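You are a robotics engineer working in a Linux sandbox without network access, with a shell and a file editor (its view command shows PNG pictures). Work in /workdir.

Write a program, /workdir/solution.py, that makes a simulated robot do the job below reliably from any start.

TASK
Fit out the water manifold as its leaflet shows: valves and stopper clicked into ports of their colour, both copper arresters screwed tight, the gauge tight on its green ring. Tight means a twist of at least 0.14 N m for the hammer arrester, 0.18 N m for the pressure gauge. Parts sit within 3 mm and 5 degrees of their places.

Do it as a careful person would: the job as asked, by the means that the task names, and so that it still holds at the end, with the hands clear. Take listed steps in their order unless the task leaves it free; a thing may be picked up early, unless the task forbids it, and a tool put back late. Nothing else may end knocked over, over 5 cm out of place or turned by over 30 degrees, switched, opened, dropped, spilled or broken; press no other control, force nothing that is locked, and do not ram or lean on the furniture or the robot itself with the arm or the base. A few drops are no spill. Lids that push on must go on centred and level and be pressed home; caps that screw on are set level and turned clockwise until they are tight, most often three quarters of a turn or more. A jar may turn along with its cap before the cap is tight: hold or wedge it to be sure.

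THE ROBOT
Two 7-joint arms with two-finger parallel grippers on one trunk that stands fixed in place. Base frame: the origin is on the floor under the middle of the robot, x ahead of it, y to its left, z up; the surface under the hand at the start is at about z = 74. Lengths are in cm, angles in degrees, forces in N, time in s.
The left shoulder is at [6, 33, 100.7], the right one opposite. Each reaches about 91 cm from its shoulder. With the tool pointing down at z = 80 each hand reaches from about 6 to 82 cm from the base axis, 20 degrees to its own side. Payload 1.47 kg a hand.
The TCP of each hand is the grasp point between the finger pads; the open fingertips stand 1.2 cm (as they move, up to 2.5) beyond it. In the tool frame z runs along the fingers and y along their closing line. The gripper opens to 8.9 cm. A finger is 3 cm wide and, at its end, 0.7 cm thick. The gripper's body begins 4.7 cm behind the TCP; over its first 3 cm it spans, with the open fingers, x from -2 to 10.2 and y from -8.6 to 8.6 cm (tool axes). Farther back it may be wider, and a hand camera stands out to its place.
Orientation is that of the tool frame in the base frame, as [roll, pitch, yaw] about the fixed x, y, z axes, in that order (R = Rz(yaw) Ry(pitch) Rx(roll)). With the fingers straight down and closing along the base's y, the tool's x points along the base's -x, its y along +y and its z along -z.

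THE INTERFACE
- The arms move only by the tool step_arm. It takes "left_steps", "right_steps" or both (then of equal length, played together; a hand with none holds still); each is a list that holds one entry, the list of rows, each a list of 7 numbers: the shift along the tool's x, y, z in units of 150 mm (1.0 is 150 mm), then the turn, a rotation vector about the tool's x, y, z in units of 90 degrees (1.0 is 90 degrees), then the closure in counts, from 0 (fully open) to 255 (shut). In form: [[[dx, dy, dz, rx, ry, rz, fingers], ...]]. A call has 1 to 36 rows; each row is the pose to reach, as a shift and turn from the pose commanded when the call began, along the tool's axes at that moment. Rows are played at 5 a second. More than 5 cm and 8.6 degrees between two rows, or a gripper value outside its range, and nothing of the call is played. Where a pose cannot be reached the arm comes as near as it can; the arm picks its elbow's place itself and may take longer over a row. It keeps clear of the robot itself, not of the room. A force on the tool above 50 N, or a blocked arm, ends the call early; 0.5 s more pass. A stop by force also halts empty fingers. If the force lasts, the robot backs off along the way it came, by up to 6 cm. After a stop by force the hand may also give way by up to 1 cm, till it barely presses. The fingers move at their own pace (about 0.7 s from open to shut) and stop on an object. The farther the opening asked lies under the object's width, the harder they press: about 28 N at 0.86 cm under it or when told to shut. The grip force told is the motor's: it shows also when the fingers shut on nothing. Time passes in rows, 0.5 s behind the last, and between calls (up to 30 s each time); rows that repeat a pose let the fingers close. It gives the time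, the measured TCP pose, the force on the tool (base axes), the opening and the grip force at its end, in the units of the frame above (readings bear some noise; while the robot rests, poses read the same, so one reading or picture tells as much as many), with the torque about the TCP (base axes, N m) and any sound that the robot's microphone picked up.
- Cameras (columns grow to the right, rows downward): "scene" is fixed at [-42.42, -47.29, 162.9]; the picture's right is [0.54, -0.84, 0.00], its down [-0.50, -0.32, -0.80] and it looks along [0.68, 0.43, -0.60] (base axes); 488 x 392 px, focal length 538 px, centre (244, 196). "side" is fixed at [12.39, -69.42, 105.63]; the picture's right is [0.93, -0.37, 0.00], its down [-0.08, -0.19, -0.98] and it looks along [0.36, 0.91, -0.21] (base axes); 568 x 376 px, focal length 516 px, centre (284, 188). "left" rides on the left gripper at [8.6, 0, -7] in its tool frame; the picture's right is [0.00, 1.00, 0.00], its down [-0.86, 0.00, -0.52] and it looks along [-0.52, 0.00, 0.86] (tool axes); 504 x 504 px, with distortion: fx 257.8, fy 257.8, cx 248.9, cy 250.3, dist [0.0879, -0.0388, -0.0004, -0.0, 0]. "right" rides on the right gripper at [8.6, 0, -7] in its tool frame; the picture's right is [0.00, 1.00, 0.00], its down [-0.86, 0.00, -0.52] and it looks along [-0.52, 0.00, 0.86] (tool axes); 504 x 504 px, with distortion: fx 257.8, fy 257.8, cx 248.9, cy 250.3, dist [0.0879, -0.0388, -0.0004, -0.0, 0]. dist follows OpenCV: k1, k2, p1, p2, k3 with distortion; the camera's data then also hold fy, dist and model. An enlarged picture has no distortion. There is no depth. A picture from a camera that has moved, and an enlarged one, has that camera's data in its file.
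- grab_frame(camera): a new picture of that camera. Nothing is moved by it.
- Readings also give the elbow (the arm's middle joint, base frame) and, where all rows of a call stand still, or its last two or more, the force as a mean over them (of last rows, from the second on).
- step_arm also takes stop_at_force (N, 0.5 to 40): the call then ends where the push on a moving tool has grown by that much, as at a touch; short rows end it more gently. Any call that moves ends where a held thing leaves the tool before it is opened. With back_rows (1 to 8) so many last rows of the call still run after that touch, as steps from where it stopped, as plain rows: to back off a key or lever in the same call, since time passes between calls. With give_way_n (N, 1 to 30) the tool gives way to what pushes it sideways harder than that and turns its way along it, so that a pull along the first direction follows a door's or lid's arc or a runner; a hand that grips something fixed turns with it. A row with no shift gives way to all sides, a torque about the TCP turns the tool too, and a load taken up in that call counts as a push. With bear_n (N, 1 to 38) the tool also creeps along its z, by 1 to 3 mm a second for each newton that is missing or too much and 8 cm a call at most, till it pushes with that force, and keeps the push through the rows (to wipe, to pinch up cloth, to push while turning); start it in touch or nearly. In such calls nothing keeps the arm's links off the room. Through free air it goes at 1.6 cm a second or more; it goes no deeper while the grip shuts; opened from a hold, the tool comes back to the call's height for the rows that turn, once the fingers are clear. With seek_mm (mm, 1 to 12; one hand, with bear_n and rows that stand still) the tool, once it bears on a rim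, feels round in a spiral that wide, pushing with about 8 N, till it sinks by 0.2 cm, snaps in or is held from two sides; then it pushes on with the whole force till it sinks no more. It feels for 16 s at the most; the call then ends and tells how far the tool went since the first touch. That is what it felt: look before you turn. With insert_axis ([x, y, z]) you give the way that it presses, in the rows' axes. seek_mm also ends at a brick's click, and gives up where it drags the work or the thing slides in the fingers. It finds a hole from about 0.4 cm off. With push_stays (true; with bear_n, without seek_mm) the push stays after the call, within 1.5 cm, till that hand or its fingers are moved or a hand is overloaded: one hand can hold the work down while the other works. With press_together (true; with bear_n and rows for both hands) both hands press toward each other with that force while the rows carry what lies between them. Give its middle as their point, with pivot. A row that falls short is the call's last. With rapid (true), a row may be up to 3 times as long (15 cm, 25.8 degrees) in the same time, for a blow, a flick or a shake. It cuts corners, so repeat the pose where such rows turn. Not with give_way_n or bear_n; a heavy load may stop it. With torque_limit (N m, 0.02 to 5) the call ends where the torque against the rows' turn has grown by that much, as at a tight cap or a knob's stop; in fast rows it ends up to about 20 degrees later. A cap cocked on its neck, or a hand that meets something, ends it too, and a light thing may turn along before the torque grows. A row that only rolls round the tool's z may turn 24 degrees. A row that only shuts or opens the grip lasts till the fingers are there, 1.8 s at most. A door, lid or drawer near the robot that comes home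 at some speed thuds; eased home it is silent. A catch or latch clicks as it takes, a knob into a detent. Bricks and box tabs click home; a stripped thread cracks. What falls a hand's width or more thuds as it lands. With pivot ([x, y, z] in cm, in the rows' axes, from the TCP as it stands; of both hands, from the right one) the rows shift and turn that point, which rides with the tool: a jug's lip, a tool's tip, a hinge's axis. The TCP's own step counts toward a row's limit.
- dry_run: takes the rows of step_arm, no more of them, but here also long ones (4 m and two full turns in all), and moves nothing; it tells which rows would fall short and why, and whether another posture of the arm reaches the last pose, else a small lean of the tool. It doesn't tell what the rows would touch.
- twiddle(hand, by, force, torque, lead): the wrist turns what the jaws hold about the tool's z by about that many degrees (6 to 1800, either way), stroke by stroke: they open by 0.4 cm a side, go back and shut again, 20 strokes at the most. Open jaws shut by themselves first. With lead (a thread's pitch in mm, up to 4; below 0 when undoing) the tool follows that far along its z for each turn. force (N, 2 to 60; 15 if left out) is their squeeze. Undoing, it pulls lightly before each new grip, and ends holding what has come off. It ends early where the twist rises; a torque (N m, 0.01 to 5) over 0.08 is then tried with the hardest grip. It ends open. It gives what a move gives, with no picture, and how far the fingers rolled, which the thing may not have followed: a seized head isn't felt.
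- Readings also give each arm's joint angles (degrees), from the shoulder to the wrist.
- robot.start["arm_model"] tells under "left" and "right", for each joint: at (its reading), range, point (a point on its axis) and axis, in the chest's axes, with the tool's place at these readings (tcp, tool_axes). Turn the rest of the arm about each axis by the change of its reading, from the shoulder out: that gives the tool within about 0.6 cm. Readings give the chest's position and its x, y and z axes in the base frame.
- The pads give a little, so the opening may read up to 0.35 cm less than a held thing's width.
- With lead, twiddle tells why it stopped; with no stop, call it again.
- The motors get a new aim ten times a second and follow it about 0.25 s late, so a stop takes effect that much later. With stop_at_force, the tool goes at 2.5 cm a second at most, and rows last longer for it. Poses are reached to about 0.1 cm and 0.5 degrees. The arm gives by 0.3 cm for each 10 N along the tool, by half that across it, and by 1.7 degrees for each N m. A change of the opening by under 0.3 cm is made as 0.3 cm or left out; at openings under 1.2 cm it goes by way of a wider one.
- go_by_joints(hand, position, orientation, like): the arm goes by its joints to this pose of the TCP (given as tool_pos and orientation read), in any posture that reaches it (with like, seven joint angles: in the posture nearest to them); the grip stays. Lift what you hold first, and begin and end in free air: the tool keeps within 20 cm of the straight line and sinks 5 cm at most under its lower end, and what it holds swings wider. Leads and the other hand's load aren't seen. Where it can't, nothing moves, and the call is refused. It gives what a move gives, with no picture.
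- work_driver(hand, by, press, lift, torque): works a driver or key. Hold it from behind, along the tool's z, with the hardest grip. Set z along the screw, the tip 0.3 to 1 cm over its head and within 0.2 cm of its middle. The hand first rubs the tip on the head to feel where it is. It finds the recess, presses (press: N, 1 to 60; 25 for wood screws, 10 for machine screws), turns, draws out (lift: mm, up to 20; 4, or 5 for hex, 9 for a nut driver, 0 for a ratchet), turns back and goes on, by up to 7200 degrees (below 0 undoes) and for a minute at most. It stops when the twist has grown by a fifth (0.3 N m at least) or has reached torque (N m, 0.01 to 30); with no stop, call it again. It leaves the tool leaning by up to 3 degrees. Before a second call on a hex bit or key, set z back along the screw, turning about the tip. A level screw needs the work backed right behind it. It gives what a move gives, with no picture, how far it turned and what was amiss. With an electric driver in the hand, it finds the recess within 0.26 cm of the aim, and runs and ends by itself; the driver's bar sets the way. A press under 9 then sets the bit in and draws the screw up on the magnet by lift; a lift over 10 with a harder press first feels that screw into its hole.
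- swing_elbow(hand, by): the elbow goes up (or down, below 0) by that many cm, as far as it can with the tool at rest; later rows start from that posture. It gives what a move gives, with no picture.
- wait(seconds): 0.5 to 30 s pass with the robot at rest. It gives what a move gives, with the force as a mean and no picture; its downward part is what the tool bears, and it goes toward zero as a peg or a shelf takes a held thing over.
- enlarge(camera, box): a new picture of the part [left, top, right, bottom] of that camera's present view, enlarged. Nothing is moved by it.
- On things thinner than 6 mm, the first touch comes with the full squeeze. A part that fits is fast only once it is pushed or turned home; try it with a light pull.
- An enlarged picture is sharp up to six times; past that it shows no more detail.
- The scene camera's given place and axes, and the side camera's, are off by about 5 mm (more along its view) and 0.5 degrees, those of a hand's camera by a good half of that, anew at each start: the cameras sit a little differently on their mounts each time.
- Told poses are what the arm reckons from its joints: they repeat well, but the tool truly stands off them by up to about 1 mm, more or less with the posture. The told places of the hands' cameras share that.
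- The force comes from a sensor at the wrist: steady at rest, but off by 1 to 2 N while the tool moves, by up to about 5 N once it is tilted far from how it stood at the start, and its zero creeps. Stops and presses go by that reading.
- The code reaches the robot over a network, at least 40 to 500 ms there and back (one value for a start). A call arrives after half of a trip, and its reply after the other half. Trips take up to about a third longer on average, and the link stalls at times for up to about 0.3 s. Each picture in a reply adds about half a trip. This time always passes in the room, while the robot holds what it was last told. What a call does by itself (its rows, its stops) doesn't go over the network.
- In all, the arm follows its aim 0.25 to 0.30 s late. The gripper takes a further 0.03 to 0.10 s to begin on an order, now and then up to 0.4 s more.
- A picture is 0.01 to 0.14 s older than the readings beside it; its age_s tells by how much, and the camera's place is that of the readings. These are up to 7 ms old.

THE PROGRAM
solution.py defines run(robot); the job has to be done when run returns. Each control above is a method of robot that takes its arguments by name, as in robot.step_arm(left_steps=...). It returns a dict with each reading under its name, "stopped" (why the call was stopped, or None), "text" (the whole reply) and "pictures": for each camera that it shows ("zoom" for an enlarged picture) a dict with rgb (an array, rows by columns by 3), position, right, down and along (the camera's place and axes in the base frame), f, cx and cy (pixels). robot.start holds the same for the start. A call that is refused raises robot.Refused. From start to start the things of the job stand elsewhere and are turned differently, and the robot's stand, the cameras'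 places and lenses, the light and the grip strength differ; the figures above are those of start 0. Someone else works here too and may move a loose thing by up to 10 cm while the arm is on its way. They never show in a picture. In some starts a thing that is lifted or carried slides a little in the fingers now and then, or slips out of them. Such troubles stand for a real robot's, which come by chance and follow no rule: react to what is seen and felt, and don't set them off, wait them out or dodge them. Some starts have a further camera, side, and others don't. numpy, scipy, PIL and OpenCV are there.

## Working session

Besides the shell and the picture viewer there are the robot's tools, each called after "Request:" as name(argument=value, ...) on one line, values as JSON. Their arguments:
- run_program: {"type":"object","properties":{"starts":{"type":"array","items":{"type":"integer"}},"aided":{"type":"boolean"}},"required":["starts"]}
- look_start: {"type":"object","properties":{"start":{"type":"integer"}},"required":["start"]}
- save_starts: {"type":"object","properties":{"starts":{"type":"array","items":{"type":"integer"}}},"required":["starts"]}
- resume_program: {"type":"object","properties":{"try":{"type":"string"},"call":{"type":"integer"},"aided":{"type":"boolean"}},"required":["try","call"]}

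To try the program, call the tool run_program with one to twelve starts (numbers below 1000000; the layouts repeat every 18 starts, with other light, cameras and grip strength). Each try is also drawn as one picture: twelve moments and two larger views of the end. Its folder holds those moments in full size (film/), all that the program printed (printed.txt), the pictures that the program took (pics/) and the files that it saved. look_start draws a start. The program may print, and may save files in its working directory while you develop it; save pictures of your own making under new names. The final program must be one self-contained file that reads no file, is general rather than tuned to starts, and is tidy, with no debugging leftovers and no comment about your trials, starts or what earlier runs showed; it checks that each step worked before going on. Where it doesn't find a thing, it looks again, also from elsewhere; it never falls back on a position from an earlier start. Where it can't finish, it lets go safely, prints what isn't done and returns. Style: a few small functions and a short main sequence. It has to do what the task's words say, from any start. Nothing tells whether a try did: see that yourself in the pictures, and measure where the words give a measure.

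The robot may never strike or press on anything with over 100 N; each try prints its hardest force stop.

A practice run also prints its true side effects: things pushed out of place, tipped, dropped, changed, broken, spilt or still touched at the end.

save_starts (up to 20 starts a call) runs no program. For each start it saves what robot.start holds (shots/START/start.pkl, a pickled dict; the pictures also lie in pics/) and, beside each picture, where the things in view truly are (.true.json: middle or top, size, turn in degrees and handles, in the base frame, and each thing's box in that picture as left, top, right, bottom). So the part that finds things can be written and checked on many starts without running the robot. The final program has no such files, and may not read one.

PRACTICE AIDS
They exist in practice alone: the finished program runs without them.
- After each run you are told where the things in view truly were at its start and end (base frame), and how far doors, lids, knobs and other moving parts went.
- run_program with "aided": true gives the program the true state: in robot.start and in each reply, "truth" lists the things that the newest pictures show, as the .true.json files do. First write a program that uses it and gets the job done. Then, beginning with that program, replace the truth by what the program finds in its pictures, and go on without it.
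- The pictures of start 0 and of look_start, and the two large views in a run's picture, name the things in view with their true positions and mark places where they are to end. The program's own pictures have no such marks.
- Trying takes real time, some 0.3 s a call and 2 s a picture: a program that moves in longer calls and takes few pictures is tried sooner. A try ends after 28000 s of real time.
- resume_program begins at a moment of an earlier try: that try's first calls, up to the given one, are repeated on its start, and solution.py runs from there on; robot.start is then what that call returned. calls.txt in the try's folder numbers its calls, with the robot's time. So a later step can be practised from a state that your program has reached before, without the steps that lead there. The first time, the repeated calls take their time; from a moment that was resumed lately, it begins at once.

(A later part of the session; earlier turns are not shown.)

```bash
cd /workdir; cat src/b_arm.py src/c_see.py
```

```text
# ---------------------------------------------------------------- the arms

class Chain:
    """The kinematics of one arm, for many postures (degrees) at once."""

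    def __init__(self, start, side):
        model, chest = start["arm_model"][side], np.array(start["chest axes"]).T
        self.rest, self.limits = np.array(model["at"]), np.array(model["range"]).T
        self.points = model["point"] @ chest.T + start["chest position"]
        self.axes = unit(model["axis"] @ chest.T)
        self.tcp = chest @ model["tcp"] + start["chest position"]
        self.tool = chest @ np.transpose(model["tool_axes"])
        self.shoulder = self.points[0]

    def forward(self, q):
        """The tool's place and axes, and each joint's place and axis."""
        turn, shift, points, axes = np.tile(np.eye(3), (len(q), 1, 1)), 0, [], []
        for point, axis, angle in zip(self.points, self.axes, np.radians(q - self.rest).T):
            points.append(turn @ point + shift)
            axes.append(turn @ axis)
            turn = turn @ Rotation.from_rotvec(np.outer(angle, axis)).as_matrix()
            shift = points[-1] - turn @ point
        return turn @ self.tcp + shift, turn @ self.tool, np.stack(points, 1), np.stack(axes, 1)

    def inverse(self, place, axes, seed, rounds=14):
        """Postures near the seeds, with their third joint kept, and whether they reach."""
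        q, free = np.array(seed, float), [0, 1, 3, 4, 5, 6]
        for _ in range(rounds):
            tcp, tool, points, spins = self.forward(q)
            error = np.hstack([(place - tcp) / 30, np.cross(tool, axes, axis=1).sum(2) / 2])
            jacobian = np.concatenate([np.cross(spins, tcp[:, None] - points) / 30, spins], 2)[:, free]
            normal = jacobian @ jacobian.transpose(0, 2, 1) + 1e-3 * np.eye(6)
            step = np.degrees(np.linalg.solve(normal, jacobian @ error[..., None])[..., 0])
            q[:, free] += step / np.maximum(1, np.abs(step).max(1, keepdims=True) / 35)
            q[:, 6] = (q[:, 6] + 180) % 360 - 180
        inside = ((q > self.limits[0] + 5) & (q < self.limits[1] - 5)).all(1) & (q[:, 3] > 25)
        return q, inside & (np.abs(error).max(1) < 0.003) & ((tool * axes).sum((1, 2)) > 2.9)

    def seeds(self, place, axes, swivel, bend):
        """Rough elbow-up postures for these poses."""
        wrist = place - 25 * axes[..., 2] - self.shoulder
        q = np.tile([0, 10, swivel, 100, 0, bend, 0.0], (len(place), 1))
        q[:, 0] = bearing(wrist) * self.axes[0, 2] - swivel
        tool = self.forward(q)[1]
        roll = bearing(np.einsum("nij,ni->nj", tool, axes[..., 0]))
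        q[:, 6] = roll * np.sign(self.axes[6] @ self.tool[:, 2])
        return q

    def limb(self, q):
        """Middles of balls that cover the arm from the elbow on. The last one is the TCP."""
        tcp, tool, points, axes = self.forward(q)
        elbow, wrist = points[:, 3], points[:, 4]
        bend = wrist + axes[:, 4] * ((elbow - wrist) * axes[:, 4]).sum(1, keepdims=True)
        balls = [points[:, 2], (wrist + 3 * bend) / 4, points[:, 6], points[:, 6] - 10 * tool[..., 2]]
        for side in (-4, 4):
            balls += [elbow + side * axes[:, 3] / 2, wrist + side * axes[:, 5], (2 * wrist + bend) / 3 + side * axes[:, 5]]
        return np.stack(balls + [tcp], 1)


class Arm:
    """One arm with its hand and camera."""

    def __init__(self, robot, side, bench):
        self.robot, self.side, self.bench = robot, side, bench
        self.chain = Chain(robot.start, side)
        self.note(robot.start)
        self.other, self.held, self.opening, self.home = None, None, OPEN, self.q
        self.lens = robot.start["pictures"][side]
        self.eye = (self.lens["position"] - self.place) @ self.axes
        self.eye_axes = self.axes.T @ np.column_stack([self.lens[k] for k in ("right", "down", "along")])
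        self.eye_error, self.bench_colour = np.zeros(6), None

    def note(self, reply, aim=None):
        """Takes the readings, and keeps the commanded pose that later rows start from."""
        read = lambda name: np.array(reply[f"{self.side}_{name}"], float)
        self.place, self.q, self.width = read("tool_pos"), read("joint angles"), read("width")
        self.axes = Rotation.from_euler("xyz", read("orientation"), degrees=True).as_matrix()
        self.force, self.torque = read("force"), read("ft_torque")
        self.stopped, self.heard = reply["stopped"], str(reply.get("heard") or "")
        self.aim = (self.place, self.axes) if aim is None or self.stopped else aim

    def move(self, place=None, axes=None, opening=None, pace=2.5, turn=8.0, rest=0, **options):
        """A straight move. Returns whether it ran to its end."""
        from_place, from_axes = self.aim
        place, axes = from_place if place is None else place, from_axes if axes is None else axes
        self.opening = self.opening if opening is None else opening
        shift = (place - from_place) @ from_axes
        spin = Rotation.from_matrix(from_axes.T @ axes).as_rotvec(degrees=True)
        count = int(np.clip(np.ceil(max(np.linalg.norm(shift) / pace, np.linalg.norm(spin) / turn)), 1, 30))
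        closure = int(round(255 * (1 - self.opening / OPEN)))
        rows = [[*(shift * k / 15).tolist(), *(spin * k / 90).tolist(), closure]
                for k in np.minimum(np.arange(1, count + rest + 1) / count, 1)]
        reply = self.robot.step_arm(**{f"{self.side}_steps": [rows]}, **options)
        self.note(reply, None if "bear_n" in options else (place, axes))
        return not self.stopped

    def limb_room(self, q, beside):
        """How far the arm keeps from the room, and from the other arm in the posture beside."""
        limb = self.chain.limb(q)
        apart = np.linalg.norm(limb[:, :, None] - self.other.chain.limb(beside[None]), axis=-1).min((1, 2))
        return np.minimum(self.bench.room_gap(limb[:, :-1]).min(1) - LIMB_RADIUS, apart - 16)

    def room(self, q, opening=None):
        """How far the hand and its load keep from everything, up to 4; less than 0 if the arm is too near something."""
        place, axes = self.chain.forward(q)[:2]
        fingers, body = hand_points(opening or self.width)
        hand = placed(np.vstack([fingers[::4], body] + ([self.held.hull()] if self.held else [])), place, axes)
        return np.minimum(self.limb_room(q, self.other.q) + 4, self.bench.gap(hand, cap=4))

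    def postures(self, place, axes, lift=0.0):
        """For each pose, the best posture at lift above it, and its cost: infinite where none will do."""
        best, cost = np.zeros((len(place), 7)), np.full(len(place), np.inf)
        for swivel, bend in ((0, 50), (35, 50), (-35, 50), (0, -45)) if len(place) else ():
            low, reached = self.chain.inverse(place, axes, self.chain.seeds(place, axes, swivel, bend))
            high, lifted = self.chain.inverse(place + lift * UP, axes, low, 6)
            room = np.minimum(*(self.limb_room(q, self.other.home) for q in (low, high)))
            worst = np.maximum(np.abs(low), np.abs(high))
            strain = abs(swivel) + 10 * np.maximum(3 - room, 0) + np.maximum(worst[:, 4] - 70, 0)
            strain += 2 * np.maximum(worst[:, 6] - 150, 0) + 2 * np.maximum(np.abs(low[:, 3] - 105) - 55, 0)
            better = reached & lifted & (np.abs(high - low).max(1) < 50) & (room > 0) & (strain < cost)
            best[better], cost[better] = high[better], strain[better]
        return best, cost

    def detour(self, starts, ends, margin):
        """The tool's way between postures; infinite where it sags or has less room than margin asks for at its place."""
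        starts, ends = np.broadcast_arrays(starts, ends)
        path = np.linspace(starts, ends, 17, axis=1)
        tcp = self.chain.forward(path.reshape(-1, 7))[0].reshape(len(path), -1, 3)
        stray = np.linalg.norm(tcp - np.linspace(tcp[:, 0], tcp[:, -1], 17, axis=1), axis=2).max(1)
        good = (stray < 14) & (tcp[:, :, 2].min(1) > tcp[:, [0, -1], 2].min(1) - 3.5)
        if good.any():
            good[good] = (self.room(path[good].reshape(-1, 7)).reshape(-1, 17) > margin(tcp[good])).all(1)
        length = np.linalg.norm(np.diff(tcp, axis=1), axis=2).sum(1) + np.abs(ends - starts).max(1) / 10
        return np.where(good, length, np.inf)

    def route(self, goal):
        """Postures that lead to the goal, with more room to spare the farther they are from both ends."""
        ends = np.array([self.q, goal])
        places, room = self.chain.forward(ends)[0], np.minimum(self.room(ends) - 0.3, 2)
        margin = lambda tcp: np.minimum((room + 0.15 * np.linalg.norm(tcp[..., None, :] - places, axis=-1)).min(-1), 3.5)
        if np.isfinite(self.detour(ends[:1], ends[1:], margin)[0]):
            return [goal]
        noise = np.random.default_rng(0).normal(size=(80, 7)) * [0.7, 1, 0.5, 1, 1, 1, 1]
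        for stops, spread in product((1, 2), (8, 16, 32)):
            vias = [np.clip(q + spread * noise, *self.chain.limits * 0.96) for q in np.linspace(*ends, stops + 2)[1:-1]]
            length = sum(self.detour(a, b, margin) for a, b in zip([ends[:1], *vias], [*vias, ends[1:]]))
            if np.isfinite(length.min()):
                return [via[length.argmin()] for via in vias] + [goal]
        raise Trouble("no clear way for the arm")

    def go(self, q, halvings=3):
        """One leg by the joints. Where the robot refuses it, it is gone in halves."""
        place, axes = (v[0] for v in self.chain.forward(q[None])[:2])
        angles = Rotation.from_matrix(axes).as_euler("xyz", degrees=True)
        try:
            reply = self.robot.go_by_joints(hand=self.side, position=place.tolist(), orientation=angles.tolist(), like=q.tolist())
            self.note(reply, (place, axes))
        except self.robot.Refused:
            if halvings:
                self.go((self.q + q) / 2, halvings - 1)
                self.go(q, halvings - 1)
            else:
                self.move(place, axes, stop_at_force=15)
        self.check_hold()
        if self.stopped:
            raise Trouble(self.stopped)

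    def travel(self, goal, alone=True):
        """Goes to a posture by a clear way; alone sends the other arm home first."""
        if alone:
            self.other.park()
        for q in self.route(goal) if np.abs(goal - self.q).max() > 5 else ():
            self.go(q)

    def check_hold(self):
        if self.held and self.width < 0.4:
            name, self.held = self.held.kind.name, None
            raise Trouble(f"the {name} slipped out of the fingers")

    def choose_home(self):
        """Picks a posture folded up in front of the shoulder."""
        ahead, yaw = grid((20, 24, 28), (0, 30, -30)).T
        place = self.chain.shoulder * [1, 1, 0] + ahead[:, None] * level(0) + (BENCH_Z + 44) * UP
        q, cost = self.postures(place, hand_axes(yaw, 0))
        if np.isfinite(cost.min()):
            self.home = q[np.argmin(cost + ahead + np.abs(yaw))]

    def parked(self):
        return np.linalg.norm(self.chain.forward(self.home[None])[0] - self.place) < 2

    def park(self):
        if not self.parked():
            self.travel(self.home, alone=False)

    def lower(self, place, axes=None, force=6):
        """Goes straight there, by feel. Returns how far above it the hand stays."""
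        self.move(place, axes, pace=1, stop_at_force=force)
        self.check_hold()
        return self.place[2] - place[2]

    def bear(self, force):
        """Pushes down harder and harder, up to that force or a click, giving way to side forces that would jam a part."""
        zero = self.force
        for _ in range(30):
            self.move(self.aim[0] + GIVE * (self.force - zero) - 0.15 * UP)
            if self.force[2] - zero[2] > force or "snap" in self.heard:
                break

    def tighten(self, twist, slack):
        """Turns the hand clockwise degree by degree, up to this twist over slack. Returns the most that it held at rest."""
        most = 0
        for _ in range(14):
            self.move(axes=turned(-1) @ self.aim[1])
            most = max(most, self.torque[2] - slack)
            if most > twist:
                break
        return most

    def comes_free(self):
        """Lifts the hand a little, by feel. Returns whether nothing held it back."""
        return self.move(self.aim[0] + 2 * UP, stop_at_force=12)

    def rise(self, by):
        self.move(self.aim[0] + by * UP)
        self.check_hold()

    def picture(self, target, radius):
        """An enlarged picture round the target from where the hand is."""
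        local = ((target - self.place) @ self.axes - self.eye) @ self.eye_axes
        centre = self.lens["f"] * local[:2] / local[2] + [self.lens["cx"], self.lens["cy"]]
        size = np.array(self.lens["rgb"].shape[1::-1])
        half = int(np.clip(self.lens["f"] * radius / local[2], 42, size.min() / 2))
        centre = np.clip(centre.astype(int), half, size - half)
        box = [*(centre - half).tolist(), *(centre + half).tolist()]
        return View(self.robot.enlarge(camera=self.side, box=box)["pictures"]["zoom"], self.bench_colour, self.eye_error)

    def viewpoints(self, target, distance, slants, row):
        """Postures that show the target about this row of the picture: their costs, lines of sight and turns of the hand."""
        around, slant, yaw, tilt = grid(range(0, 360, 30), slants, range(0, 360, 30), range(-45, 61, 15)).T
        sight, axes = hand_axes(around, slant)[..., 2], hand_axes(yaw, tilt)
        local = np.einsum("ni,nij->nj", sight, axes) @ self.eye_axes
        framed = (np.abs(local[:, :2] - [0, row] * local[:, 2:]) < [0.4, 0.16] * local[:, 2:]).all(1)
        sight, axes, slant, yaw = sight[framed], axes[framed], slant[framed], yaw[framed]
        q, cost = self.postures(target - distance * sight - axes @ self.eye, axes)
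        return q, np.where(self.room(q, OPEN) < 3.9, np.inf, cost + 3 * slant), sight, yaw

    def view_from(self, q, cost, target, radius):
        """A picture from the best of these postures, and which one that was."""
        best = np.argmin(cost + np.abs(q - self.q).max(1))
        if not np.isfinite(cost[best]):
            raise Trouble("no place to look from")
        self.travel(q[best], alone=False)
        if self.opening != OPEN:
            self.move(opening=OPEN)
        return self.picture(target, radius), best

    def look(self, target, radius, count=2, turning=0.0):
        """Pictures of the target from different sides; turning asks for different turns of the hand too."""
        self.other.park()
        q, cost, sight, yaw = self.viewpoints(target, max(2.3 * radius, 24), (18, 30), -0.35)
        views = []
        for _ in range(count):
            view, best = self.view_from(q, cost, target, radius)
            views.append(view)
            parallax = np.degrees(np.linalg.norm(sight - sight[best], axis=1))
            cost += 12 * np.maximum(33 - parallax, 0) + turning * np.maximum(level(yaw) @ level(yaw[best]), 0)
        return views

    def look_across(self, target, radius):
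        """A picture of what the other hand holds: past its fingers, and across its own camera's line of sight."""
        holder = self.other
        q, cost, sight, _ = self.viewpoints(target, 38, (30, 45, 60, 75), 0.1)
        sight, points = sight @ holder.axes, (holder.held.hull() + holder.held.head) / 2
        to_finger = (holder.width / 2 + 0.4 + points[:, 1] * np.sign(sight[:, 1:2])) / np.maximum(np.abs(sight[:, 1:2]), 0.01)
        x, _, z = np.moveaxis(points - to_finger[..., None] * sight[:, None], -1, 0)
        shown = ((np.abs(x) > PAD_HALF + 0.4) | (z > FINGERTIP + 0.4)).mean(1) * (sight[:, 2] < 0.5)
        parallax = np.linalg.norm(np.cross(sight, unit(holder.held.head - holder.eye)), axis=1)
        return self.view_from(q, cost / 3 + 800 * (1 - (0.2 + 0.8 * shown) * parallax), target, radius)[0]


# ---------------------------------------------------------------- pictures

TINTS = {"red": (0.97, 0.06), "blue": (-0.45, 0.67), "green": (-0.68, -0.31), "brass": (0.15, -0.75),
         "copper": (0.38, -0.32), "wood": (0.09, -0.15), "pale": (-0.08, 0.125)}


def blur(image, sigma):
    return cv2.GaussianBlur(image, (0, 0), sigma)


def chroma(rgb):
    """Red and blue against green, as logarithms: these hardly change with shade."""
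    log = np.log(blur(rgb.astype(np.float32), 1.2) + 4)
    return log[..., ::2] - log[..., 1:2]


def balanced(rgb, bench_colour):
    """Each pixel's colour against that of the bench nearby, and whether it is bright enough to tell."""
    colour, bright = chroma(rgb) - np.float32(bench_colour), np.clip(rgb.max(2) / np.float32(20) - 1, 0, 1)
    benchlike = (bright * np.exp(-(colour ** 2).sum(2) / 0.01))[..., None]
    wide = lambda image: cv2.resize(blur(image[::8, ::8], 10), rgb.shape[1::-1]).reshape(image.shape)
    return colour - wide(colour * benchlike) / (wide(benchlike) + 0.02), bright


def tint_map(tint, colour, bright):
    """How much each pixel shows this tint."""
    a, b = TINTS[tint]
    size = float(np.hypot(a, b))
    along, across = np.moveaxis(colour @ np.float32([[a, -b], [b, a]]) / size ** 2, 2, 0)
    strength = np.clip(4 * along - 1.3, 0, 1) * np.clip(6 - 2 * along, 0, 1)
    return bright * strength * np.exp(-(across / (0.35 * np.maximum(along, 0.1) + 0.03 / size)) ** 2)


def edge_map(rgb):
    """Thin edges, each with its normal as a vector of twice the angle."""
    log = blur(np.log(rgb.astype(np.float32) + 25), 1.4)
    across, down = (cv2.Sobel(log, cv2.CV_32F, *order) * 1000 for order in ((1, 0), (0, 1)))
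    noise = max(np.median(np.hypot(across, down).max(2)), 22)
    thin = cv2.Canny(across.astype(np.int16), down.astype(np.int16), 2 * noise, 3.2 * noise, L2gradient=True) > 0
    normal = np.dstack([(across ** 2 - down ** 2).sum(2), 2 * (across * down).sum(2)])
    return thin[..., None] * normal / (np.linalg.norm(normal, axis=2, keepdims=True) + 1e-6)


class View:
    """A picture, its camera, and the tints and edges that it shows."""

    def __init__(self, picture, bench_colour=None, error=np.zeros(6)):
        self.rgb, self.f, self.centre = picture["rgb"], picture["f"], np.array([picture["cx"], picture["cy"]])
        self.told = np.array(picture["position"]), np.column_stack([picture[k] for k in ("right", "down", "along")])
        self.correct(error)
        if bench_colour is None:
            bench_colour = np.median(chroma(self.rgb)[self.rgb.max(2) >= np.median(self.rgb.max(2))], axis=0)
        self.colours, self.edges, self.blurred = balanced(self.rgb, bench_colour), edge_map(self.rgb), {}

    def correct(self, error):
        """Shifts and turns the camera from its told place by the error of its mount."""
        place, axes = self.told
        self.eye, self.axes = place + axes @ error[:3], axes @ Rotation.from_rotvec(error[3:], degrees=True).as_matrix()

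    def pixels(self, points):
        local = (points - self.eye) @ self.axes
        return self.f * local[..., :2] / np.maximum(local[..., 2:], 0.1) + self.centre - 0.5

    def sigma(self, size, point):
        """About how many pixels this size takes at that point."""
        return 1.2 * 2 ** max(round(np.log2(size * self.f / np.linalg.norm(point - self.eye) / 1.2)), 0)

    def read(self, name, sigma, pixels, outside=0.0):
        """A tint, or the edges, blurred by sigma, at these pixels."""
        if (name, sigma) not in self.blurred:
            image = self.edges * np.float32(2.5 * sigma) if name == "edges" else tint_map(name, *self.colours)
            self.blurred[name, sigma] = blur(image, sigma)
        where = pixels.reshape(-1, pixels.shape[-2], 2).astype(np.float32)
        values = cv2.remap(self.blurred[name, sigma], where, None, cv2.INTER_LINEAR, borderValue=[outside] * 2)
        return values.reshape(pixels.shape[:-1] + values.shape[2:])

    def edge_match(self, pixels, runs, sigma):
        """How well edges at these pixels go along these runs, from -1 to 1."""
        x, y = np.moveaxis(runs, -1, 0)
        normal = self.read("edges", sigma, pixels)
        return np.clip((normal[..., 0] * (y * y - x * x) - normal[..., 1] * 2 * x * y) / (x * x + y * y + 1e-9), -1, 1)


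def climb(score, poses, shift, swing, slacks, count=48):
    """Improves each pose (a place and a direction) by a shrinking random search."""
    rng, spread = np.random.default_rng(0), np.diag([shift] * 3 + [swing] * 3) ** 2 * np.ones((len(poses), 1, 1))
    for slack in slacks:
        steps = rng.normal(size=(len(poses), count, 6)) @ np.linalg.cholesky(spread + 1e-7 * np.eye(6)).transpose(0, 2, 1)
        tries = poses[:, None] + steps
        tries[..., 3:] = unit(tries[..., 3:])
        order = np.argsort(-score(tries.reshape(-1, 6), slack).reshape(-1, count))
        steps = np.take_along_axis(tries - poses[:, None], order[:, :count // 6, None], 1)
        poses, spread = poses + steps.mean(1), 0.6 * spread + 0.4 * steps.transpose(0, 2, 1) @ steps / (count // 6)
    return np.hstack([poses[:, :3], unit(poses[:, 3:])])


# ---------------------------------------------------------------- finding the manifold and the block

def find_pattern(views, pattern, floor):
    """Where on the bench a pattern of tinted spots shows best: its place, its bearing and its score."""
    plane = grid(np.arange(5, 100, 0.5), np.arange(-60, 65, 0.5), [floor]).reshape(190, 250, 3)
    seen = {}
    for tint, spots in pattern.items():
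        reads = [view.read(tint, view.sigma(0.4, plane[90, 140]), view.pixels(plane + spots[0, 2] * UP)) for view in views]
        seen[tint] = np.sqrt(np.sort(reads, 0)[-2:].mean(0))
    best = (None, 0, 0)
    for yaw in range(-180, 180, 2):
        score = np.mean([np.roll(seen[tint], np.round(-2 * spot[:2]).astype(int), (0, 1))
                         for tint, spots in pattern.items() for spot in spots @ turned(yaw).T], 0)
        if score.max() > best[2]:
            best = plane.reshape(-1, 3)[score.argmax()], yaw, score.max()
    return best


def find_manifold(views, bench):
    """Sets the bench's frame roughly from the pipes and studs. Returns whether they were seen."""
    origin, yaw, score = find_pattern(views, {**PIPES, "brass": STUDS + 0.3 * UP}, BENCH_Z)
    if score > 0.6:
        bench.origin, bench.yaw = origin, yaw
    return score > 0.6


def find_block(views, bench):
    """Finds the wooden block by its colour, and then exactly by the edges of its top."""
    (x, y), along = BLOCK_HALF, np.linspace(-0.95, 0.95, 24)
    spots = grid((0.7 - x, x - 0.7), np.linspace(0.7 - y, y - 0.7, 5), [BLOCK_TOP])
    place, yaw, score = find_pattern(views, {"wood": spots}, bench.origin[2])
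    points = np.vstack([grid((-x, x), y * along, [0]), grid(x * along[::2], (-y, y), [0])])
    runs = np.repeat([[0, 0.01, 0], [0.01, 0, 0]], [48, 24], 0)

    def outline(poses, slack):
        total, axes = -50 * np.abs(poses[:, 2] - bench.origin[2] - BLOCK_TOP) ** 2 - poses[:, 5] ** 2, turned(bearing(poses[:, 3:]))
        for view in sorted(views, key=lambda view: np.linalg.norm(view.eye - place))[:8]:
            pixels = view.pixels(placed(points, poses[:, :3], axes))
            ahead = view.pixels(placed(points + runs, poses[:, :3], axes))
            total = total + view.edge_match(pixels, ahead - pixels, view.sigma(slack, place)).mean(1)
        return total

    if score > 0.6:
        pose = climb(outline, np.r_[place + BLOCK_TOP * UP, level(yaw)][None], 0.3, 0.03, np.geomspace(0.3, 0.05, 16))[0]
        bench.block = [Solid(pose[:3], bearing(pose[3:]), BLOCK_HALF, 0)]


def sight_port(view, top, window):
    """The pixel at which the top of the port near there shows, and how clear it is."""
    points, runs = (np.vstack(v) for v in zip(circle(PORT_RADIUS, 0, 40), circle(BORE_RADIUS, 0, 24)))
    pixels = view.pixels(top + points)
    shifts = grid(*[np.linspace(-1, 1, 21) * window * view.f / np.linalg.norm(top - view.eye)] * 2)
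    score = view.edge_match(pixels + shifts[:, None], view.pixels(top + points + 0.01 * runs) - pixels, 1.2).mean(1)
    return view.pixels(top) + shifts[score.argmax()], score.max()


def calibrate(views, bench):
    """Fits the manifold's frame, and the mounting error of each arm's camera, to the ports in that arm's views."""
    def apply(x):
        bench.origin[:2], bench.yaw = x[:2], x[2]
        for arm, error in zip(views, x[3:].reshape(-1, 6)):
            arm.eye_error = error
            for view in views[arm]:
                view.correct(error)
        return bench.place(PORTS * [1, 1, 0] + PORT_TOP * UP)

    def misses(x):
        tops = apply(x)
        return np.concatenate([(view.pixels(tops[k]) - pixel) * 30 / view.f for view, k, pixel in sightings] + [0.05 * x[3:]])

    x = np.r_[bench.origin[:2], bench.yaw, np.zeros(6 * len(views))]
    for window in (1.0, 0.5, 0.2):
        found = [(view, k, *sight_port(view, top, window))
                 for k, top in enumerate(apply(x)) for group in views.values() for view in group]
        sightings = [(view, k, pixel) for view, k, pixel, score in found if score > 0.3]
        x = least_squares(misses, x, loss="cauchy", f_scale=window / 4).x
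    if (np.abs(misses(x)[:2 * len(sightings)]).reshape(-1, 2).max(1) < 0.15).sum() < len(found) / 2:
        raise Trouble("the manifold's ports were not seen clearly")


def bench_colour(views, bench):
    """The colour of the bare bench round the manifold as these views show it."""
    spots = bench.place(np.vstack([grid((-10.5, 10.5), range(-20, 21, 4), [0]), grid(range(-8, 9, 4), (-20, 20), [0])]))
    samples = []
    for view in views:
        pixels = view.pixels(spots)
        columns, rows = pixels[((pixels > 0) & (pixels < view.rgb.shape[1::-1])).all(1)].astype(int).T
        samples.append(chroma(view.rgb)[rows, columns])
    return np.median(np.vstack(samples), 0)
```

```bash
cd /workdir; cat src/d_parts.py src/e_plan.py
```

```text
# ---------------------------------------------------------------- finding the parts

def in_sight(kind, points, toward):
    """Which of these points of a part no other bit of it hides from that direction."""
    probes = points[:, None] + np.arange(0.12, 8, 0.1)[:, None] * toward
    radial, height = np.hypot(probes[..., 0], probes[..., 1]), probes[..., 2]
    hidden = [(radial < radius - 0.04) & (radial > kind.bore + 0.04 * np.sign(kind.bore) - 1e-9)
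              & (height > low + 0.01) & (height < top - 0.01) for radius, low, top, _ in kind.cylinders]
    return ~np.any(hidden, (0, 2))


def outlines(kind):
    """Points on a part's edges and faces, with their weights for each angle of view (in 5 degree steps from +z to +x)."""
    edges, faces = [], []
    for radius, low, top, tint in kind.cylinders:
        heights = np.linspace(low, top, 2 * int(np.ceil((top - low) / 0.4)) + 1)[1::2]
        edges += [(grid([0], (-radius, radius), heights), np.tile(UP, (2 * len(heights), 1)))]
        for end, out in ((low, -UP), (top, UP)):
            if radius >= max([r for r, a, b, _ in kind.cylinders if end in (a, b)]):
                edges += [circle(r, end, int(12 * r)) for r in (radius, kind.bore) if r]
                faces += [(circle((max(kind.bore, 0.5 * radius) + radius) / 2, end, 6)[0], np.tile(out, (6, 1)), tint)]
        faces += [(rim, unit(rim * [1, 1, 0]), tint) for rim in (circle(radius, h, 6)[0] for h in heights[::2])]
    points, runs = (np.vstack(v) for v in zip(*edges))
    spots, normals = (np.vstack([face[k] for face in faces if face[2]]) for k in (0, 1))
    tints = np.concatenate([[tint] * len(spot) for spot, _, tint in faces if tint])
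    towards = hand_axes(0, np.arange(180, -1, -5))[..., 2]
    edge_weights = np.array([in_sight(kind, points, t) * np.linalg.norm(np.cross(runs, t), axis=1) for t in towards])
    face_weights = np.array([in_sight(kind, spots, t) * np.maximum(normals @ t, 0) for t in towards])
    shares = lambda weights: weights / weights.sum(1, keepdims=True)
    return points - kind.middle * UP, runs, shares(edge_weights), spots - kind.middle * UP, tints, shares(face_weights)


def match(kind, heads, axes, views, slack):
    """How well a part of this kind at each of these poses explains the views, give or take slack."""
    kind.outlines = kind.outlines or outlines(kind)
    points, runs, edge_weights, spots, tints, face_weights = kind.outlines
    total = 0
    for view in views:
        sigma = view.sigma(slack, heads[0])
        toward = unit(view.eye - heads)
        side = unit(np.cross(axes, toward) + 1e-9)
        frame = np.stack([np.cross(side, axes), side, axes], -1)
        angle = np.round(np.degrees(np.arccos(np.clip((axes * toward).sum(1), -1, 1))) / 5).astype(int)
        pixels = view.pixels(placed(points, heads, frame))
        along = view.pixels(placed(points + 0.01 * runs, heads, frame)) - pixels
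        edge = (view.edge_match(pixels, along, sigma) * edge_weights[angle]).sum(1)
        pixels, weights = view.pixels(placed(spots, heads, frame)), face_weights[angle]
        colour = sum((view.read(t, sigma, pixels[:, tints == t]) * weights[:, tints == t]).sum(1) for t in set(tints))
        total = total + np.sqrt(np.maximum(edge + 0.1, 0) / 1.1 * colour)
    return total / len(views)


def underside(kind, heads, axes):
    """The height of the part's lowest point."""
    lean = np.sqrt(np.maximum(1 - axes[..., 2] ** 2, 0))
    return heads[..., 2] + np.min([(h - kind.middle) * axes[..., 2] - r * lean
                                   for r, low, top, _ in kind.cylinders for h in (low, top)], 0)


def best_fit(kind, poses, views, penalty):
    """The best matching part near any of these poses."""
    score = lambda p, slack: match(kind, p[:, :3], p[:, 3:], views, slack) - penalty(p[:, :3], p[:, 3:])
    poses = climb(score, poses, 0.3, 0.2, np.geomspace(0.2, 0.07, 8))
    poses = climb(score, poses[np.argsort(-score(poses, 0.07))[:2]], 0.12, 0.08, np.geomspace(0.08, 0.04, 12))
    scores = score(poses, 0.06)
    head, axis = poses[scores.argmax()].reshape(2, 3)
    return Part(kind, head, -axis if kind is RING and axis[2] < 0 else axis, scores.max())


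def guesses(kind, views, spot, floor):
    """For each way that a part can stand or lie, the best of many poses with its head near the spot."""
    rng, poses = np.random.default_rng(0), []
    for tilt, count in ((0, 60), (50, 200), (78, 300), (90, 300), (120, 150), (180, 60)):
        axes = -hand_axes(rng.uniform(0, 360, count), tilt)[..., 2]
        slide = rng.normal(size=(count, 1)) * (kind.length - kind.middle) / 3
        heads = spot + rng.normal(size=(count, 3)) * [0.25, 0.25, 0.5] + axes * slide
        heads[:, 2] += np.maximum(floor - underside(kind, heads, axes), 0)
        scores = match(kind, heads, axes, views, 0.25)
        poses += [np.r_[heads[scores.argmax()], axes[scores.argmax()]]] * int(scores.max() > 0.4)
    return np.array(poses)


def search(kind, views, bench, centre, radius, thorough):
    """The loose parts of this kind that the views show round the centre."""
    floor, span = bench.origin[2], np.arange(-radius, radius, 0.4)
    heights = np.arange(min(kind.radius, kind.length - kind.middle), 7, 0.4)
    cells = (grid(span, span, heights) + [*centre[:2], floor]).reshape(len(span) ** 2, -1, 3)
    sigma = views[0].sigma(0.6 * kind.radius, centre)
    tinted = np.mean([np.sqrt(view.read(kind.tint, sigma, view.pixels(cells))) for view in views], 0) ** 2 - 0.005 * heights
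    cells, tinted = cells[np.arange(len(cells)), tinted.argmax(1)], tinted.max(1)
    x, y, _ = bench.local(cells).T
    tinted[(x < FRONT_X - 1) | (y > WALL_Y) | (x > LEAFLET_X + 12)] = 0
    faint = kind.tint == "pale" and not thorough
    if faint:
        tinted[bench.on_plate(cells, 0.65) | (x > LEAFLET_X)] = 0
    clear = lambda place, reach: tinted * (np.linalg.norm((cells - place)[:, :2], axis=1) > reach)
    for part in bench.fitted:
        tinted = clear(part.head, 1.5)

    def unsupported(heads, axes):
        over, tilt = underside(kind, heads, axes) - floor, np.degrees(np.arccos(np.clip(axes[:, 2:], -1, 1)))
        askew = np.minimum(np.abs(tilt - [0, kind.lean, 90, 180]).min(1), 10)
        return 0.3 * np.maximum(-over, 0) + 0.12 * np.clip(over, 0, 2 if faint else 0.5) + 0.003 * askew

    known = [part for part in bench.loose if part.kind is kind and np.hypot(*(part.head - centre)[:2]) < radius]
    parts = [best_fit(kind, np.r_[part.head, part.axis][None], views, unsupported) for part in known]
    for _ in range(20 if thorough else 8):
        if tinted.max() < 0.3:
            break
        spot = cells[tinted.argmax()]
        poses, tinted = guesses(kind, views, spot, floor), clear(spot, 1.5 * kind.radius)
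        part = best_fit(kind, poses, views, unsupported) if len(poses) else None
        if part and part.score > HINT:
            parts.append(part)
            for point in part.at(np.arange(0, kind.length, 0.5)):
                tinted = clear(point, kind.radius)
    return [part for part in parts if part.score > HINT and bench.local(part.head)[1] < WALL_Y - 1]


def take_stock(views, bench, centre, radius, thorough=False):
    """Renews the list of loose parts from views that show the bench to this radius round the centre."""
    wanted = Counter(kind for kind, _ in LEAFLET) - Counter(part.kind for part in bench.fitted)
    seen = [part for kind in wanted for part in search(kind, views, bench, centre, radius, thorough)]
    for view in views:
        view.blurred.clear()
    known = [part for part in bench.loose if np.hypot(*(part.head - centre)[:2]) > radius - 3.5]
    bench.loose = []
    for part in sorted(seen + known, key=lambda part: -part.score - 0.2 * (part.kind is GAUGE) - 0.08 * (part in seen)):
        if not any(part.crowds(other) or other.crowds(part) for other in bench.loose + bench.fitted):
            bench.loose.append(part)


def sight_again(arm, part):
    """Whether one more picture shows the part where it is thought to be."""
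    strayed = lambda heads, axes: 0.6 * np.maximum(np.linalg.norm(np.hstack([heads - part.head, 2 * (axes - part.axis)]), axis=1) - 0.3, 0)
    view = arm.picture(part.at(part.kind.length / 2), 5.5)
    return best_fit(part.kind, np.r_[part.head, part.axis][None], [view], strayed).score > HINT


def sight_held(arm):
    """Measures how the part sits between the fingers, with the cameras of both hands."""
    held, jaws = arm.held.moved(arm.place, arm.axes), arm.axes[:, 1]
    swings = Rotation.from_rotvec(np.outer([0, 0, 0, 0, 0, 15, -15, 35, -35, 60, -60], jaws), degrees=True)
    shifts = np.zeros((len(swings), 3))
    shifts[1:5] = np.array([[0.6, 0, 0], [-0.6, 0, 0], [0, 0, 0.6], [0, 0, -0.6]]) @ arm.axes.T

    def strayed(heads, axes):
        sideways = np.abs((heads - held.head) @ jaws) + 2 * np.abs((axes - held.axis) @ jaws)
        return 0.15 * sideways + 0.03 * np.linalg.norm(heads - held.head, axis=1) + 0.1 * np.linalg.norm(axes - held.axis, axis=1)

    frame = held.at(held.kind.length / 2), 2.5 + held.kind.length / 2
    views = [arm.other.look_across(*frame), arm.picture(*frame)]
    seen = best_fit(held.kind, np.hstack([held.head + shifts, swings.apply(held.axis)]), views, strayed)
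    if seen.score > max(match(held.kind, held.head[None], held.axis[None], views, 0.1)[0] + 0.09, 0.35):
        arm.held = seen.pinched(arm.place, arm.axes)


# ---------------------------------------------------------------- planning

LIFT, PROUD = 10.5, 0.5
YAWS = np.arange(0, 360, 15.0)
PAD_SPOTS = grid((-1.2, -0.8, 0, 0.8, 1.2), [0], (0.6, 1.15, 1.65, 1.95, 2.2))
Way = namedtuple("Way", "cost arm place axes width opening posture")


def cheapest(ways):
    return min(ways, key=lambda way: way.cost, default=None)


def tilt_cost(tilt):
    return (tilt / 10) ** 2 + 2.5 * np.maximum(np.abs(tilt) - 48, 0)


def ways_to(arms, targets, axes, spots, width, skip, cost):
    """For each turn of the tool, the best way to bring a spot of it down on its target, round a part of this width."""
    bench = arms[0].bench
    place = targets[..., None, :] - spots @ axes.transpose(0, 2, 1)
    openings = np.minimum(width + np.array([1.4, 0.8, 0.4]), OPEN)
    room = np.array([np.minimum(bench.hand_gap(place, axes[:, None], opening, skip), (opening - width) / 2)
                     for opening in openings])
    opening, room = openings[room.argmax(0)], np.minimum(room.max(0), bench.hand_gap(place, axes[:, None], width, skip) + 0.1)
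    cost = np.where(room > max(0.12 - 0.06 * len(bench.failures), -0.2), cost + 90 * (0.7 - room), np.inf)
    for failure in bench.failures:
        cost += 60 * (np.linalg.norm(place - failure.place, axis=2) < 2) * ((axes * failure.axes).sum((1, 2)) > 2.9)[:, None]
    best = np.flatnonzero(np.isfinite(cost.min(1)))
    best = best, cost[best].argmin(1)
    place, axes, opening, cost = place[best], axes[best[0]], opening[best], cost[best]
    ways = []
    for arm in arms:
        q, strain = arm.postures(place, axes, LIFT)
        ways += [Way(cost[k] + strain[k] + 20 * arm.parked(), arm, place[k], axes[k], width, opening[k], q[k])
                 for k in np.flatnonzero(np.isfinite(strain))]
    return ways


def grips_at(arms, part, height, width, yaws, step, skip):
    """The ways to take the part at this height from its tip, with the jaws level."""
    yaw, tilt = grid(yaws, np.arange(-45, 61, step)).T
    axes, target = hand_axes(yaw, tilt), part.at(height)
    edge = np.minimum(PAD_HALF - np.abs(PAD_SPOTS[:, 0]), FINGERTIP - PAD_SPOTS[:, 2])
    off_palm = ((part.hull() - target) @ axes[..., 2].T).min(0)[:, None] + PAD_SPOTS[:, 2] > -4.3
    cost = np.where(off_palm, tilt_cost(tilt)[:, None] + 70 * np.maximum(0.9 - edge, 0), np.inf)
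    return ways_to(arms, target, axes, PAD_SPOTS, width, skip, cost)


def grips(arms, part):
    """The ways to take the part, best first: square on its head, from end to end, or else askew or by its collar."""
    kind, across = part.kind, bearing(part.axis) + np.array([0, 180])
    yaws, step = (YAWS, 15) if abs(part.axis[2]) > 0.97 else (across, 5)
    ways = grips_at(arms, part, kind.hold, 2 * kind.radius, yaws, step, part)
    if abs(part.axis[2]) < 0.35:
        ways += grips_at(arms, part, kind.length / 2, kind.length, across + 90, 15, part)
    if all(way.cost > 120 for way in ways):
        for (radius, low, top, _), skew in product([bit for bit in kind.cylinders if bit[0] > 1], np.arange(-30, 31, 10)):
            width = np.abs(level(skew)) @ [2 * radius, min(top - low, 2 * PAD_HALF), 0] + 0.2
            ways += [way._replace(cost=way.cost + 20 + abs(skew))
                     for way in grips_at(arms, part, (low + top) / 2, width, across + skew, 10, None)]
    return sorted(ways, key=lambda way: way.cost)


def upright_tilt(held, limit=63):
    """The tilt of the hand that stands the held part on its tip; None if that is over the limit."""
    tilt = np.degrees(np.arctan2(held.axis[0], -held.axis[2]))
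    return tilt if abs(held.axis[1]) < 0.5 and abs(tilt) < limit else None


def seatings(arm, held, width, goal, skip=None):
    """The ways to set the held part on its seat, where it stands proud until it is made fast."""
    tilt = upright_tilt(held, 72)
    if tilt is None:
        return []
    return ways_to([arm], goal.head + PROUD * UP, hand_axes(YAWS, tilt), held.head[None], width, skip, tilt_cost(tilt))


def direct_grip(ways, part, goal):
    """The best of these grips from which the part can go straight to its seat, if there is one."""
    best, least, known = None, np.inf, {}
    for way in ways:
        held = part.pinched(way.place, way.axes)
        if way.cost < least and len(known) < 40 and way.width == 2 * part.kind.radius and upright_tilt(held) is not None:
            key = way.arm, round(upright_tilt(held) / 5), *np.round(held.head * 2)
            if key not in known:
                known[key] = cheapest(seatings(way.arm, held, way.width, goal, part))
            if known[key] and way.cost + known[key].cost < least:
                best, least = way, way.cost + known[key].cost
    return best


def free_spots(arm, count=5):
    """The places on the bench with the most room round them, and each one's cost."""
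    bench, around = arm.bench, np.vstack([circle(radius, 0.5, 16)[0] for radius in (1, 3, 5)])
    spots = bench.place(grid(np.arange(FRONT_X + 7, 4, 2), np.arange(-32, WALL_Y - 11, 2), [0]))
    room = bench.gap(spots[:, None] + around, steep=20, cap=3)
    cost, chosen = -25 * room + 0.5 * np.linalg.norm(spots - arm.place, axis=1), []
    for k in np.argsort(cost):
        if room[k] > -1 and all(np.linalg.norm(spots[k] - spots[j]) > 5 for j in chosen):
            chosen.append(k)
    return spots[chosen[:count]], cost[chosen[:count]]


def layings(arm, fitter):
    """The ways to put the held part down so that the arm fitter can take it well."""
    held, kind = arm.held, arm.held.kind
    tilt = upright_tilt(held) if kind.length < 2.5 * kind.radius else None
    if tilt is None:
        tilt = np.degrees(np.arctan(held.axis[2] / held.axis[0]) if abs(held.axis[1]) < 0.5 else np.arcsin(arm.axes[2, 0]))
        tilt -= 90 * np.sign(tilt) * (abs(tilt) > 62)
    upright = hand_axes(0, tilt)
    height = max(-underside(kind, np.zeros(3), upright @ held.axis),
                 0.1 - ((hand_points(arm.width)[0] - held.head) @ upright[2]).min())
    spots, cost = free_spots(arm)
    which, yaw = grid(range(len(spots)), YAWS).T
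    heads, axes, cost = spots[which.astype(int)] + (height + 0.05) * UP, hand_axes(yaw, tilt), cost[which.astype(int)]
    if abs((upright @ held.axis)[2]) < 0.5:
        after = hand_axes(bearing(-axes @ held.axis), 45)
        place = heads - after @ [-0.8, 0, 1.65] + 0.3 * UP
        cost = cost + np.minimum(fitter.postures(place, after, LIFT)[1] + 300 * (arm.bench.hand_gap(place, after, 5) < 0.5), 300)
    return ways_to([arm], heads, axes, held.head[None], arm.width, None, cost[:, None])


def strokes(arms, goal):
    """The best way to take the part on its seat for turning, and how far the hand can turn it clockwise."""
    best, least, width, top = None, np.inf, 2 * goal.kind.radius, goal.at(goal.kind.length + 0.5)
    for tilt in (0, -12, 12, -24, 24, -36, 36):
        free = arms[0].bench.hand_gap(top, hand_axes(YAWS, tilt), width + 0.9, goal) > 0.25
        for arm in arms if 2.5 * abs(tilt) < least else ():
            first, strain = arm.postures(np.tile(top, (len(YAWS), 1)), hand_axes(YAWS, tilt), LIFT)
            q, going, arc = first, np.isfinite(strain), np.zeros(len(YAWS))
            for step in range(9):
                last, (q, reached) = q, arm.chain.inverse(top, hand_axes(YAWS - 15 * step, tilt), q, 6)
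                going &= reached & np.roll(free, step) & (arm.limb_room(q, arm.other.home) > 0) & (np.abs(q - last).max(1) < 50)
                arc[going] = 15 * step
            cost = np.where(arc >= 30, strain + 2.5 * abs(tilt) + 1.2 * (120 - arc) + 10 * arm.parked(), np.inf)
            k = cost.argmin()
            if cost[k] < least:
                best, least = (Way(cost[k], arm, top, hand_axes(YAWS[k], tilt), width, width + 0.9, first[k]), arc[k]), cost[k]
    if best is None:
        raise Trouble(f"no room to turn the {goal.kind.name}")
    return best
```

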